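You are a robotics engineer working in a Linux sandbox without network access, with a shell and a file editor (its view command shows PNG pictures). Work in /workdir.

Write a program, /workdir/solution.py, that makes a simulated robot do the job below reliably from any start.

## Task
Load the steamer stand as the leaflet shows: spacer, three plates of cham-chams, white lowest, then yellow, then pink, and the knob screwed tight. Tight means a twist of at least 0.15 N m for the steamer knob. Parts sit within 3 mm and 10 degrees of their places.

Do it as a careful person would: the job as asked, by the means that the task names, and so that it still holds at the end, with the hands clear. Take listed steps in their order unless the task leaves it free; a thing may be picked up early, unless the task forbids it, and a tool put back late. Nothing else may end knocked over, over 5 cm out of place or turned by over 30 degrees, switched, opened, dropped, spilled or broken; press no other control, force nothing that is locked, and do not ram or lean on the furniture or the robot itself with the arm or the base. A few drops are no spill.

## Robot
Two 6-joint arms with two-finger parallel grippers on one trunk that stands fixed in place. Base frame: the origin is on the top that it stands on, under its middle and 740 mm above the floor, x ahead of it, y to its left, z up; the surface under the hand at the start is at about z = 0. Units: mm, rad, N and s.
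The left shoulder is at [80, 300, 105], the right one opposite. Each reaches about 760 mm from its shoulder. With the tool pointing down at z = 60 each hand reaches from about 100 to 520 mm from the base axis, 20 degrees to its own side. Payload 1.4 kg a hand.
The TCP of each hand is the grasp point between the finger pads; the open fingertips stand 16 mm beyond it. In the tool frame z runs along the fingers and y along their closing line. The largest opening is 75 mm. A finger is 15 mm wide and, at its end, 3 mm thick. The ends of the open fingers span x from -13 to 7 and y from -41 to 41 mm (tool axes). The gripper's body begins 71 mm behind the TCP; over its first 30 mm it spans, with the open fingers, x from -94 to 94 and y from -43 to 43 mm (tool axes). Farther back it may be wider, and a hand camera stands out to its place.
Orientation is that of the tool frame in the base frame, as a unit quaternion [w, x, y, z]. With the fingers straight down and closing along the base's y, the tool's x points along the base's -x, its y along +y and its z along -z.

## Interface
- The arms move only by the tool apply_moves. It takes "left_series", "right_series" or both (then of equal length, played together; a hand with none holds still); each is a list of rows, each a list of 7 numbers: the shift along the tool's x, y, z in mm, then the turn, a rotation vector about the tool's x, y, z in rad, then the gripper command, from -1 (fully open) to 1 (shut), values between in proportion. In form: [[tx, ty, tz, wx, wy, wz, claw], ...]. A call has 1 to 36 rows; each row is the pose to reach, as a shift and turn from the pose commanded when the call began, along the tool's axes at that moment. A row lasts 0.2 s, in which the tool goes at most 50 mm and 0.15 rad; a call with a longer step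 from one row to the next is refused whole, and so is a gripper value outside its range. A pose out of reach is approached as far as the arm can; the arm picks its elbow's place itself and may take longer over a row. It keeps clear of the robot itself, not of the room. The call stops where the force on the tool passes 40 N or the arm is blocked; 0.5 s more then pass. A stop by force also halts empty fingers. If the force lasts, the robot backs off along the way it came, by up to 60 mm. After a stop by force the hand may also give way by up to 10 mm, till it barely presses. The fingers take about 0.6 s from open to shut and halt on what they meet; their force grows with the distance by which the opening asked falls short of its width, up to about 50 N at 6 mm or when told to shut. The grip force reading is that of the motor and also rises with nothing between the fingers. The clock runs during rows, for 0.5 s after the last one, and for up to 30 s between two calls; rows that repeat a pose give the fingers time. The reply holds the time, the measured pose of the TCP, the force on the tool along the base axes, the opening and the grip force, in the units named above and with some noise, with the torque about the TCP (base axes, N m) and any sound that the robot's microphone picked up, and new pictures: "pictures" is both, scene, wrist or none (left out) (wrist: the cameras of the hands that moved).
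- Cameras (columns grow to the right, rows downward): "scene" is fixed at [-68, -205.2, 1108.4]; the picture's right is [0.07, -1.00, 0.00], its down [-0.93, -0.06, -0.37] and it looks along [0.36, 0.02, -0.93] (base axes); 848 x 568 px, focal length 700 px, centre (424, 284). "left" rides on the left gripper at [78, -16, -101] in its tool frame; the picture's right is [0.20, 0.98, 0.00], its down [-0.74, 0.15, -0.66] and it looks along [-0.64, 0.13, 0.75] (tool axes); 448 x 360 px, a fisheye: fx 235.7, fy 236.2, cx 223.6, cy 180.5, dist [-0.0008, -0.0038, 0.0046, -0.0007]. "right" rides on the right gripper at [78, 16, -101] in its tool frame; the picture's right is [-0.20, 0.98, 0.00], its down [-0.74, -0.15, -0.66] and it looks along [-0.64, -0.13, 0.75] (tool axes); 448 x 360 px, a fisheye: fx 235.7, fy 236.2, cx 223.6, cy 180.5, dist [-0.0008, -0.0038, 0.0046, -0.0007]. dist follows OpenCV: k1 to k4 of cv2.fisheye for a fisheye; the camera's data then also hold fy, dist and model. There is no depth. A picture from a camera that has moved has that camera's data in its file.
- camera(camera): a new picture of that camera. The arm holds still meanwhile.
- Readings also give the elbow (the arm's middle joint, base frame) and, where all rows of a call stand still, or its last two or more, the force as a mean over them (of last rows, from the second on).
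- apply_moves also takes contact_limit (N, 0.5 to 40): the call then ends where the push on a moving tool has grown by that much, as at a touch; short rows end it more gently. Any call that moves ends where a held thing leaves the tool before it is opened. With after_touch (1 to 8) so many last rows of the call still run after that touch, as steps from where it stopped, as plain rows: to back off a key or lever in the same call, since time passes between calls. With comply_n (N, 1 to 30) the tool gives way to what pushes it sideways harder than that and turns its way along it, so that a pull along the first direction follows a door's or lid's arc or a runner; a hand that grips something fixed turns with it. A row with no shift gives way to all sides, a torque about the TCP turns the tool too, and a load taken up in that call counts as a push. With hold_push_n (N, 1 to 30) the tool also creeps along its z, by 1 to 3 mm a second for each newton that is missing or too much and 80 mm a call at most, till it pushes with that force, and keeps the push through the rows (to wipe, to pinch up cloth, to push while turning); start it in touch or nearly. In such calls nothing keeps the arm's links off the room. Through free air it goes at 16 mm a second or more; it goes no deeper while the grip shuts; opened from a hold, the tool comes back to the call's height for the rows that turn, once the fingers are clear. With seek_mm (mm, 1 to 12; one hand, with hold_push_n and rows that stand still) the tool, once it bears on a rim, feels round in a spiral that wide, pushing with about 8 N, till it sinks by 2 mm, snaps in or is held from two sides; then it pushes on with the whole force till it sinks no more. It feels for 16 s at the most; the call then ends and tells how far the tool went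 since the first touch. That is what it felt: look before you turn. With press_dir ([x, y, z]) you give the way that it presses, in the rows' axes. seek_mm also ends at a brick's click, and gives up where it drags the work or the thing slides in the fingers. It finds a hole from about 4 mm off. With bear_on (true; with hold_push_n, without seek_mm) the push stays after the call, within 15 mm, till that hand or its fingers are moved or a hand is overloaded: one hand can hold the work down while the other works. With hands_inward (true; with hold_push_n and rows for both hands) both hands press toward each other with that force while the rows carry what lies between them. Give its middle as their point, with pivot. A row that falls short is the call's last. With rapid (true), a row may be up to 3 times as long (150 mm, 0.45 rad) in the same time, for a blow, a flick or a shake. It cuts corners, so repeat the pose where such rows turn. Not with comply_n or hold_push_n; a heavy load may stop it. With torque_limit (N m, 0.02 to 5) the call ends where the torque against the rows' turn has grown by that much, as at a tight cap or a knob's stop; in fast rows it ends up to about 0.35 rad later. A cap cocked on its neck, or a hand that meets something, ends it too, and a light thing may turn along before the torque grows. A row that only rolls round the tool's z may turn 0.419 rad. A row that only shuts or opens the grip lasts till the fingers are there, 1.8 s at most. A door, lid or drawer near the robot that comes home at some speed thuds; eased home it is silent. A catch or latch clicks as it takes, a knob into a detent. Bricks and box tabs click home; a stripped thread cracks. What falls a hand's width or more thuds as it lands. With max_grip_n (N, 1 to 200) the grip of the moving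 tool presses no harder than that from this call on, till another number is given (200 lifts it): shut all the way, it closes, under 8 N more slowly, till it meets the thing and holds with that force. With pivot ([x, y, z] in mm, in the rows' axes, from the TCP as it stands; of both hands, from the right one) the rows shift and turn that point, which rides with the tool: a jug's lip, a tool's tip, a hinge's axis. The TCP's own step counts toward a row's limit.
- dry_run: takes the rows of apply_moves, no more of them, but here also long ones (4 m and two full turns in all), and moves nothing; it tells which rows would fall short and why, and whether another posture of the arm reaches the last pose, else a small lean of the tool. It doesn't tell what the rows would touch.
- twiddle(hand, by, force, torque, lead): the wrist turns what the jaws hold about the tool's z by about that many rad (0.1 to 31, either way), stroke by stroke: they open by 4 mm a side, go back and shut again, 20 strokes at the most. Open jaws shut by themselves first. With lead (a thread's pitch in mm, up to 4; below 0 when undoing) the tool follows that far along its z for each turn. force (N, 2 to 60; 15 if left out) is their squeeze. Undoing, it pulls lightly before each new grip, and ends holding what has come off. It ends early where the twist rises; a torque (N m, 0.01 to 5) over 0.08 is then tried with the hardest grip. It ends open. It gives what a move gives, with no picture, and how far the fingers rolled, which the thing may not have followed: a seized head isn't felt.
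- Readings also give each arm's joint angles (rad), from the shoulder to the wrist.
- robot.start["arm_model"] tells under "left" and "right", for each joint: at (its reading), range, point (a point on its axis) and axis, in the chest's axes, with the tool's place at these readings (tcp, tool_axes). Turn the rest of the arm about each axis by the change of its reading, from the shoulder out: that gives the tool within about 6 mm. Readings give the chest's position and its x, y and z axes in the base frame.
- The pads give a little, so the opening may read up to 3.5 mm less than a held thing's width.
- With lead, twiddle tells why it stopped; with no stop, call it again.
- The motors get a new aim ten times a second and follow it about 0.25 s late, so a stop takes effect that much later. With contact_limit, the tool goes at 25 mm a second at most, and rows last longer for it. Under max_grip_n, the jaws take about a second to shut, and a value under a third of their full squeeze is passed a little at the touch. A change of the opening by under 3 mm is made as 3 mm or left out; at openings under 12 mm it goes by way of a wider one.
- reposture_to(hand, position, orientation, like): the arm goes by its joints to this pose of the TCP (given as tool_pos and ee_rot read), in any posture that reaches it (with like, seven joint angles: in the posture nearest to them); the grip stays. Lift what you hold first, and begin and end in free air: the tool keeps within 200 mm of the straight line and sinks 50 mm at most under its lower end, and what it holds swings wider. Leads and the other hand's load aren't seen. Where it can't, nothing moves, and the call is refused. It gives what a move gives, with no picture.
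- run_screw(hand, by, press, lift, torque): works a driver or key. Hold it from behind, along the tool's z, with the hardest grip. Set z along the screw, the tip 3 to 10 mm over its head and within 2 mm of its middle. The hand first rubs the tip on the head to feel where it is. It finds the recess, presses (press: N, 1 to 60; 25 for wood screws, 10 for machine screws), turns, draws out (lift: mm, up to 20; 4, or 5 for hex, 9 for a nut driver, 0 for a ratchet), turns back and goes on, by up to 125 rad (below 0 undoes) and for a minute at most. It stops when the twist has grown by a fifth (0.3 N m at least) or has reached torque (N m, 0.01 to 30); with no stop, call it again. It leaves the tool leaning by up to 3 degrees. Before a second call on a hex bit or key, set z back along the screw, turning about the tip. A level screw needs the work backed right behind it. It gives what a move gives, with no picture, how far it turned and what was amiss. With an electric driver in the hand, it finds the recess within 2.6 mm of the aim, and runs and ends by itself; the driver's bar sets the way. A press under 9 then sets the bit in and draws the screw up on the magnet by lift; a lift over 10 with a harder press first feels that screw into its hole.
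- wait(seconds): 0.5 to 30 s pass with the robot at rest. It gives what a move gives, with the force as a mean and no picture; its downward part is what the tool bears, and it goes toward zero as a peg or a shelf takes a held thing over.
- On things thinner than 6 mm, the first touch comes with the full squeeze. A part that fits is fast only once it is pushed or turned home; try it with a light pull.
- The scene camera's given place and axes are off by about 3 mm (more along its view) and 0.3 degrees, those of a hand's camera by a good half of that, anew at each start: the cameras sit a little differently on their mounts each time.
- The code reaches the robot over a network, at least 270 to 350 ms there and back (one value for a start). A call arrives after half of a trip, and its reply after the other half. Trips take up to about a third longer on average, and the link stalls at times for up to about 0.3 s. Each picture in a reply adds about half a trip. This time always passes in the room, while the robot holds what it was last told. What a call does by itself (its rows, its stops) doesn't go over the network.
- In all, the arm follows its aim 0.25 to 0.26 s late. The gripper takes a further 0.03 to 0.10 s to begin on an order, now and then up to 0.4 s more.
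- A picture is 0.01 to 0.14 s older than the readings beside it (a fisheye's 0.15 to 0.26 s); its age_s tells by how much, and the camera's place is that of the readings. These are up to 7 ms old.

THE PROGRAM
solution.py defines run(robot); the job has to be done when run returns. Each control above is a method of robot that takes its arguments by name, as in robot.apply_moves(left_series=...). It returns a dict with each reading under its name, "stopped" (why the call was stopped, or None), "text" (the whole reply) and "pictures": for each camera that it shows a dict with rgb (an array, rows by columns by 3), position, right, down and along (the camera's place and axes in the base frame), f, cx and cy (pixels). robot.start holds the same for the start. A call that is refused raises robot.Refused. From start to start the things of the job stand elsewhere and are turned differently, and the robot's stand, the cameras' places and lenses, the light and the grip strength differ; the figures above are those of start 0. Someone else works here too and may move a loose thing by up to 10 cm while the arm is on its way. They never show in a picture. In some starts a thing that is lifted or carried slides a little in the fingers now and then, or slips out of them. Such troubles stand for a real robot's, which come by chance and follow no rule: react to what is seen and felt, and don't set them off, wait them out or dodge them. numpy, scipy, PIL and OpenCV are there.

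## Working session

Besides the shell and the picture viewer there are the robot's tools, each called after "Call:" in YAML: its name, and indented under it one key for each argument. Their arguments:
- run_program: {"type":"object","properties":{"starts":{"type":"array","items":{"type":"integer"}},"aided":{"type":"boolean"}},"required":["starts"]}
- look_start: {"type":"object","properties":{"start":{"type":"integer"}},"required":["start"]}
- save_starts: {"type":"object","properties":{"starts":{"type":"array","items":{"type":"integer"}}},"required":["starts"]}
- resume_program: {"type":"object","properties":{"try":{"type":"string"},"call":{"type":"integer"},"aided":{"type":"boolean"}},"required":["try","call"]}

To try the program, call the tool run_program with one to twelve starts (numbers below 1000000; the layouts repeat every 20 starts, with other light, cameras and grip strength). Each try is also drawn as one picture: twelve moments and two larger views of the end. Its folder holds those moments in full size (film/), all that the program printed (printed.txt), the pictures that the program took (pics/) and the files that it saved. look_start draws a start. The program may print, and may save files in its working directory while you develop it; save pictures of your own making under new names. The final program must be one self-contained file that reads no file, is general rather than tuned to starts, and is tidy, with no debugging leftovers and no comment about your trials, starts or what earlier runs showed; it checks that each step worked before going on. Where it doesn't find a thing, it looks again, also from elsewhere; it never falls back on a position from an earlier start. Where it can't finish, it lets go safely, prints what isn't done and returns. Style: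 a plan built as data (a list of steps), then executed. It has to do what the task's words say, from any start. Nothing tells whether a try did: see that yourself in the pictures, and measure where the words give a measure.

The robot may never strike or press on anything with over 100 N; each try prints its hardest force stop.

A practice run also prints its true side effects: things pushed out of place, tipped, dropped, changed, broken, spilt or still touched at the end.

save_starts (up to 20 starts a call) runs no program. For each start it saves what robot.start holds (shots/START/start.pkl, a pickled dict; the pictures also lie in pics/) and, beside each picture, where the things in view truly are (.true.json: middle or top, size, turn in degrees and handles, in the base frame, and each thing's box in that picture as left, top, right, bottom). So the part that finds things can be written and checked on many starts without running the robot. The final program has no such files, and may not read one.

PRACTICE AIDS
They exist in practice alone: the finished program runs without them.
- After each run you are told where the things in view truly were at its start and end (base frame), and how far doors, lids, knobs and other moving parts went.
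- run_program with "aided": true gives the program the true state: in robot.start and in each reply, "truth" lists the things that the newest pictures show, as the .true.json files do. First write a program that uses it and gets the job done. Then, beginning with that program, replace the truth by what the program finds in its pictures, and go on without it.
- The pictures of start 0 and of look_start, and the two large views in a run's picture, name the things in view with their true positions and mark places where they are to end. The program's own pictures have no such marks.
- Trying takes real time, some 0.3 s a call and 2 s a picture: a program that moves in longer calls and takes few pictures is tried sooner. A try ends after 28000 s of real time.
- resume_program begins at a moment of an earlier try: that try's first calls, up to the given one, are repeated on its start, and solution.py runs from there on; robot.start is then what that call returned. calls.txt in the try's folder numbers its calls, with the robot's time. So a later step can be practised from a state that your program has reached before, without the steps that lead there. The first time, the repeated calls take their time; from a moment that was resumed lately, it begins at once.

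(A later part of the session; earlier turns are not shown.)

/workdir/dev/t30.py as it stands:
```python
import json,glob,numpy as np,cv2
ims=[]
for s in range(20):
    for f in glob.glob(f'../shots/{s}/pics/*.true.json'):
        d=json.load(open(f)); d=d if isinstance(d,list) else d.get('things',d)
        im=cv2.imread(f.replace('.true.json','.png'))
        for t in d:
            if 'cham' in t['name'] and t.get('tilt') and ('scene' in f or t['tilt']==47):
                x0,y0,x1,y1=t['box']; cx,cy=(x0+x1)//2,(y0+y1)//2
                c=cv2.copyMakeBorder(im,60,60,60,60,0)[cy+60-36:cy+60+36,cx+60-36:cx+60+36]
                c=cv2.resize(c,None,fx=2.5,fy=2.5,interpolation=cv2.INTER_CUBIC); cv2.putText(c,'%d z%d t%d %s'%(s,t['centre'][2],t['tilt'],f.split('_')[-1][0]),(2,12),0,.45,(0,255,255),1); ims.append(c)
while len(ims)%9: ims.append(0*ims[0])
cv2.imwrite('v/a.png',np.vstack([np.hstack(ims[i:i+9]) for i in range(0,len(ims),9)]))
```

View /workdir/dev/v/a.png

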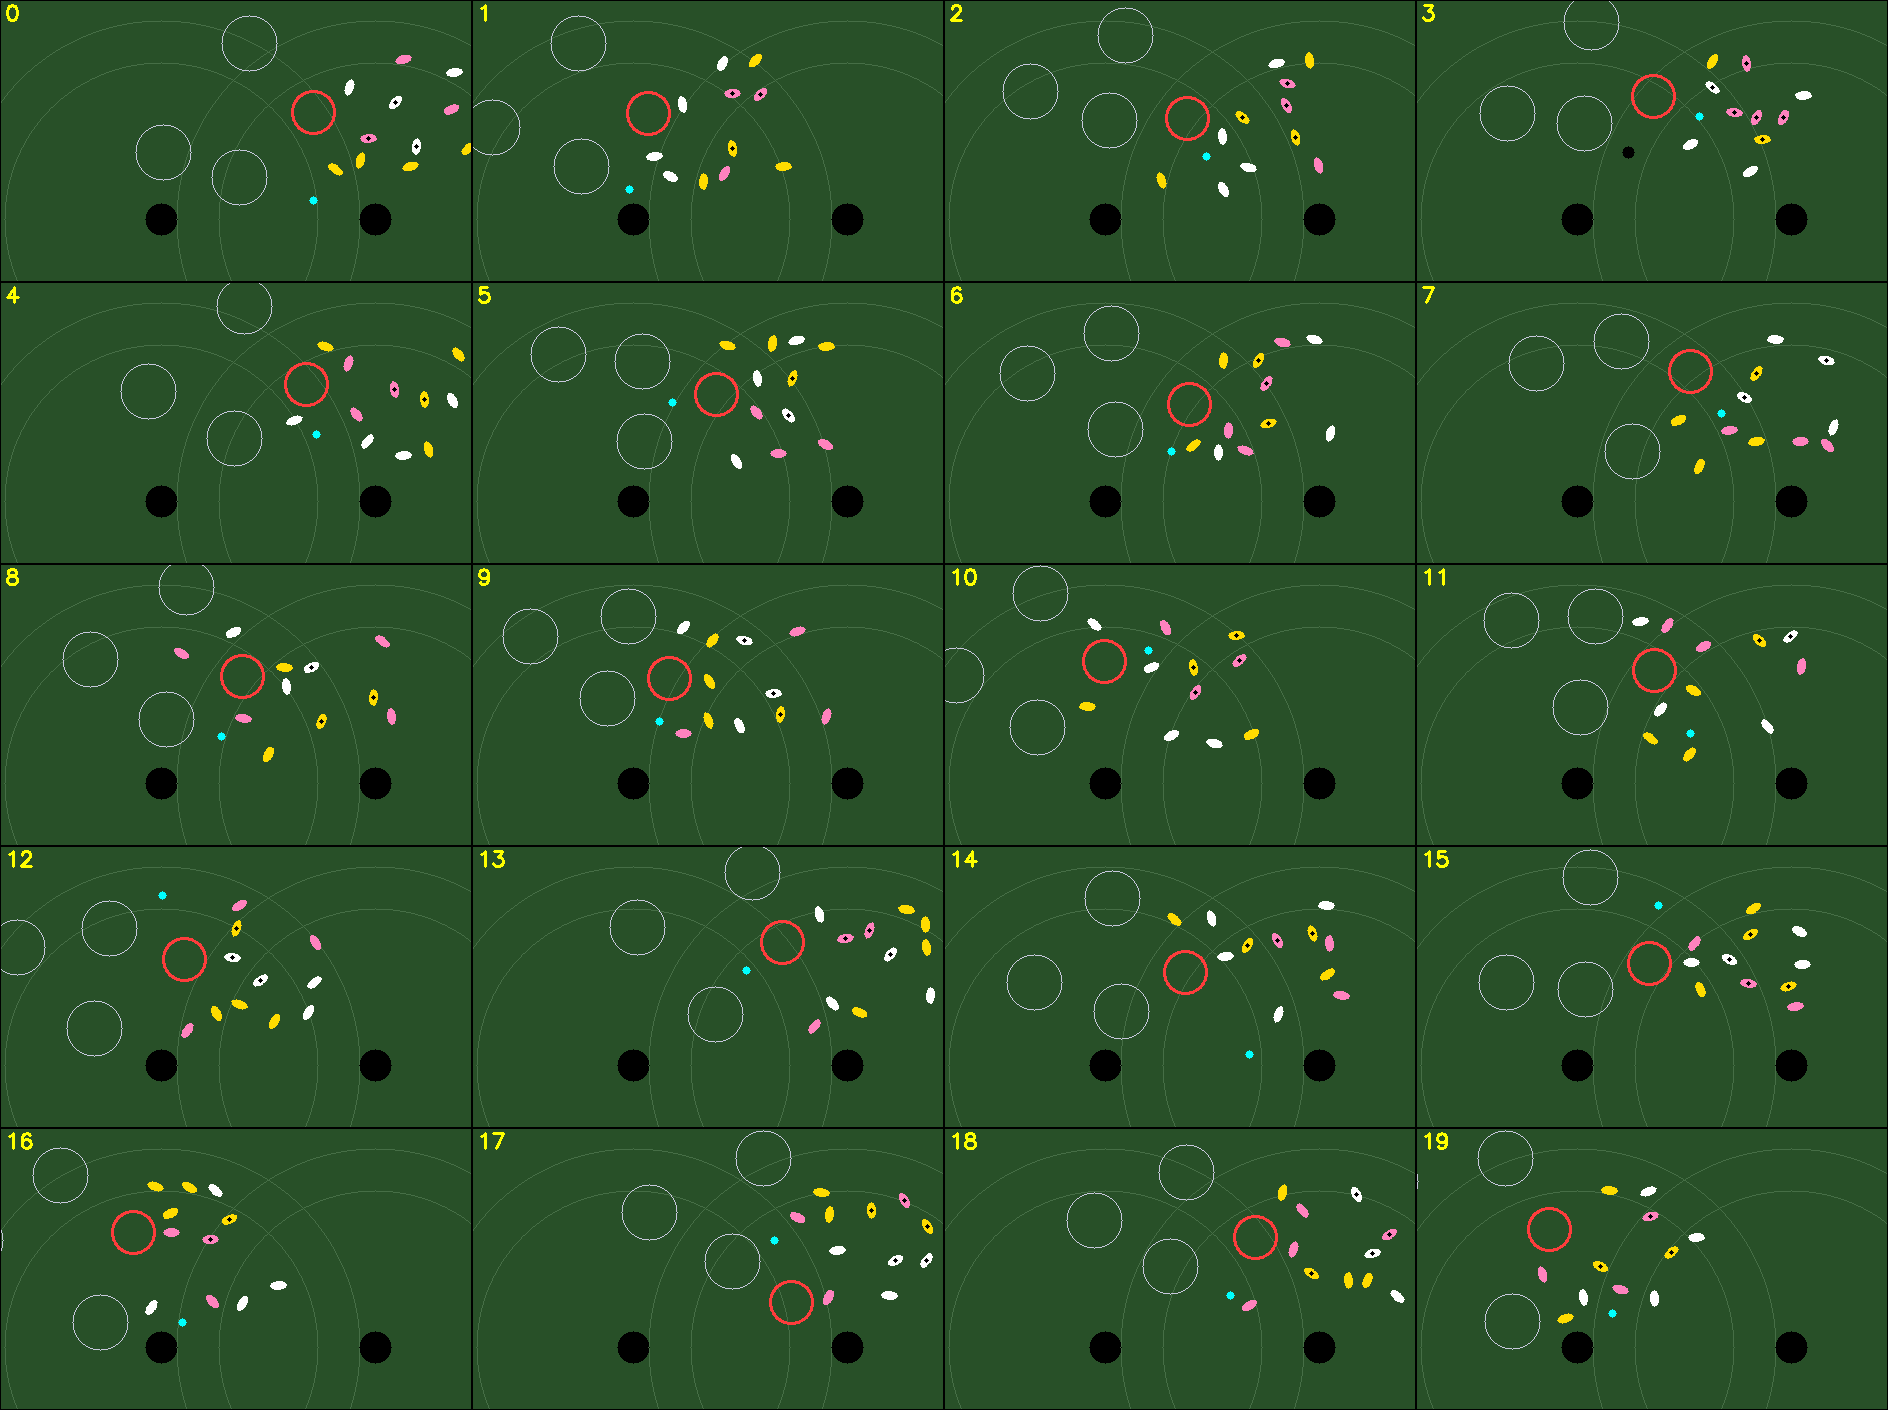

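```bash
cd /workdir/dev; sed -i "s/if 'cham' in t\['name'\] and/if 'box' in t and 'cham' in t['name'] and/" t30.py; python3 t30.py && echo ok
```

```text
Traceback (most recent call last):
  File "/workdir/dev/t30.py", line 11, in <module>
    c=cv2.resize(c,None,fx=2.5,fy=2.5,interpolation=cv2.INTER_CUBIC); cv2.putText(c,'%d z%d t%d %s'%(s,t['centre'][2],t['tilt'],f.split('_')[-1][0]),(2,12),0,.45,(0,255,255),1); ims.append(c)
cv2.error: OpenCV(4.12.0) /io/opencv/modules/imgproc/src/resize.cpp:4208: error: (-215:Assertion failed) !ssize.empty() in function 'resize'
```

View /workdir/dev/v/a.png

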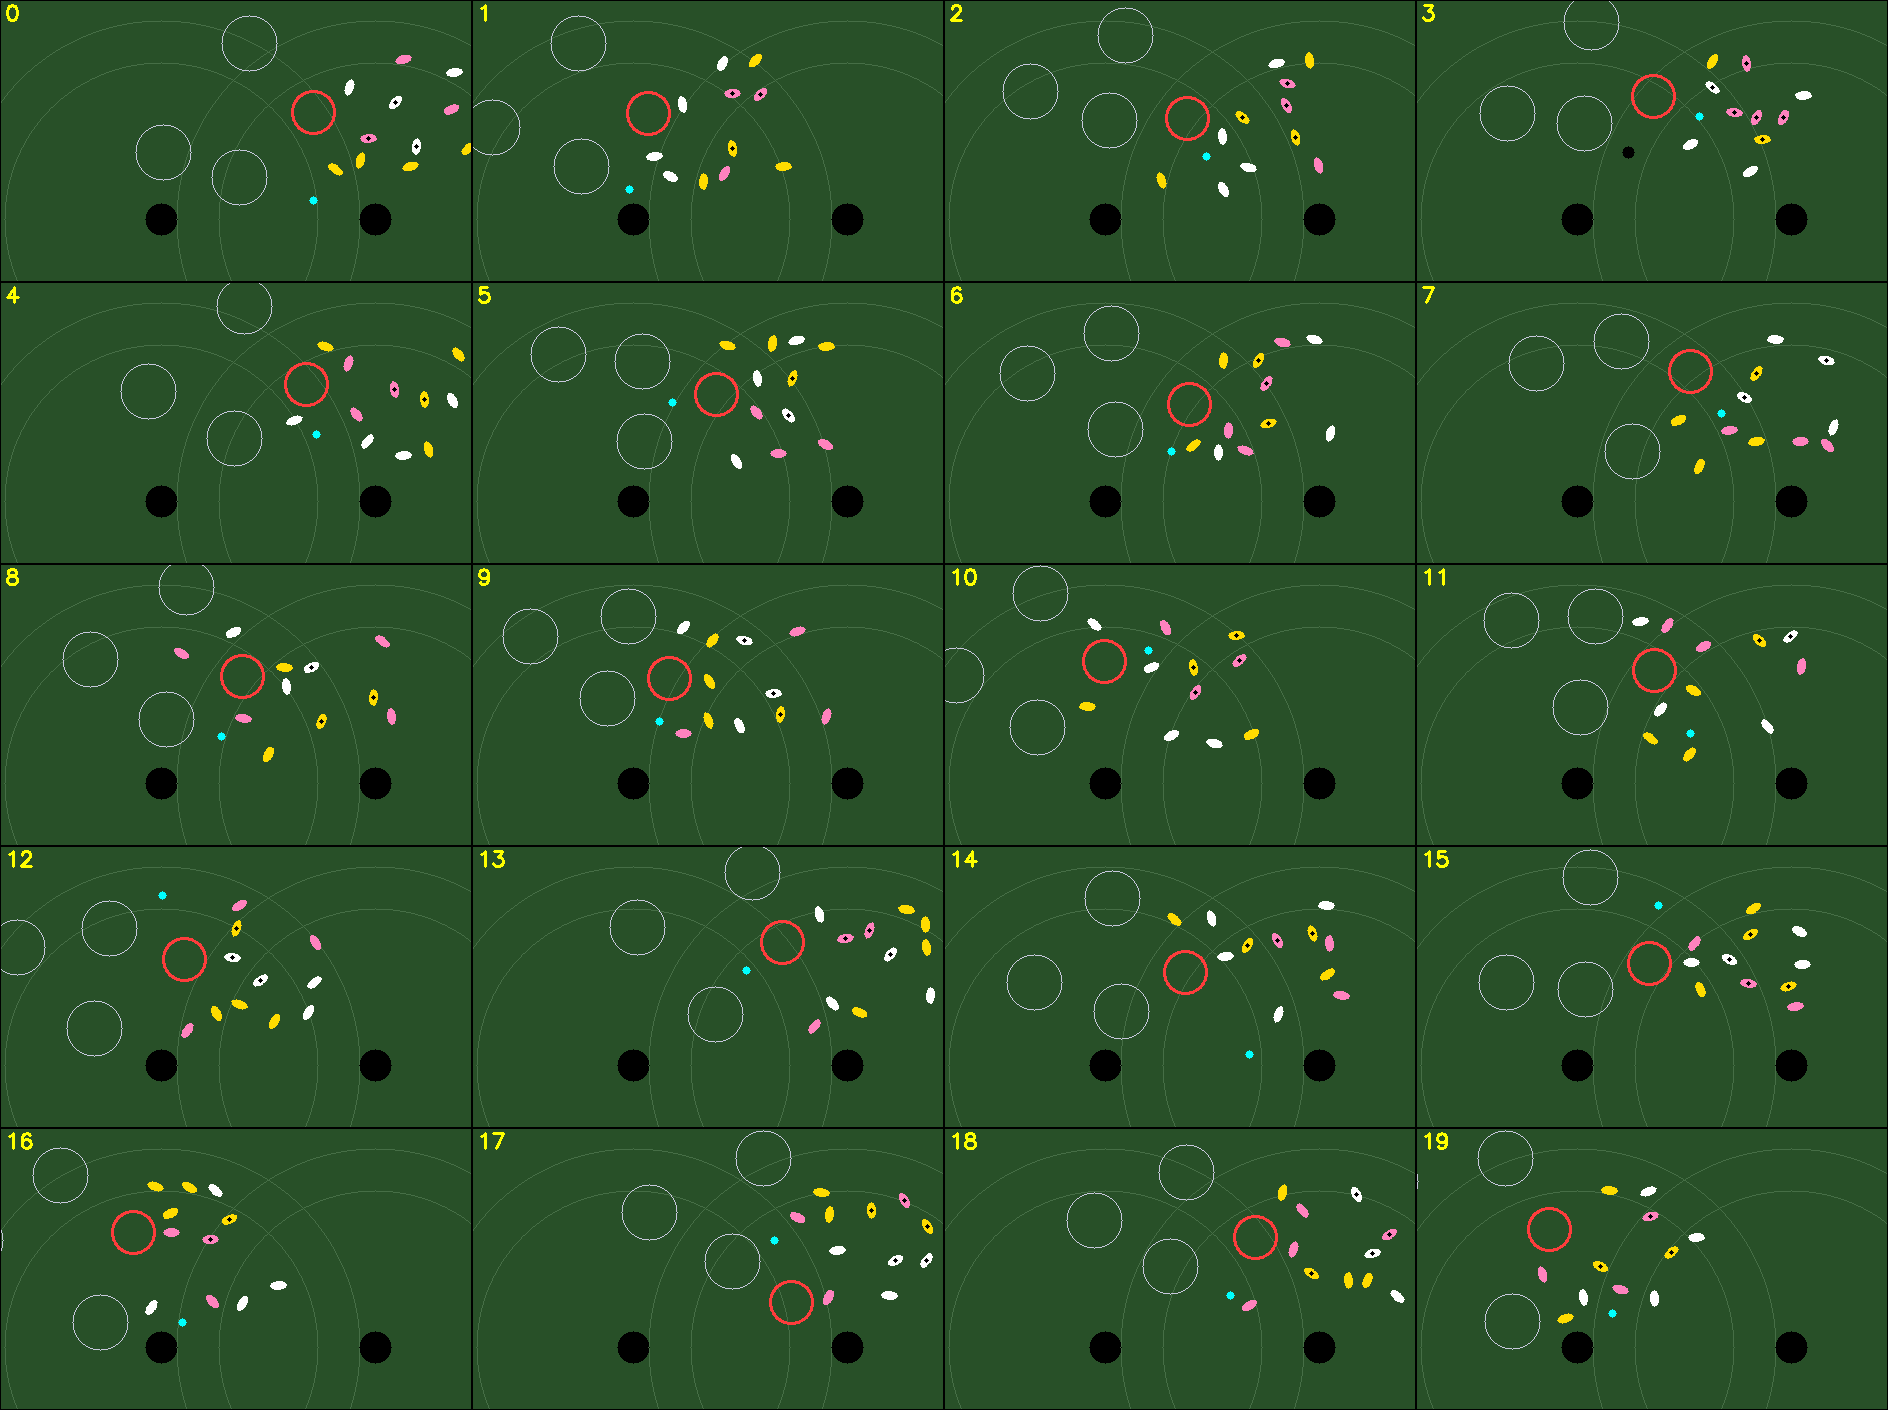

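```bash
cd /workdir/dev; sed -i "s/^\(\s*\)c=cv2.copyMakeBorder/\1if not(0<cx<im.shape[1] and 0<cy<im.shape[0]) or 'scene' not in f: continue\n\1c=cv2.copyMakeBorder/" t30.py; python3 t30.py && echo ok
```

```text
ok
```

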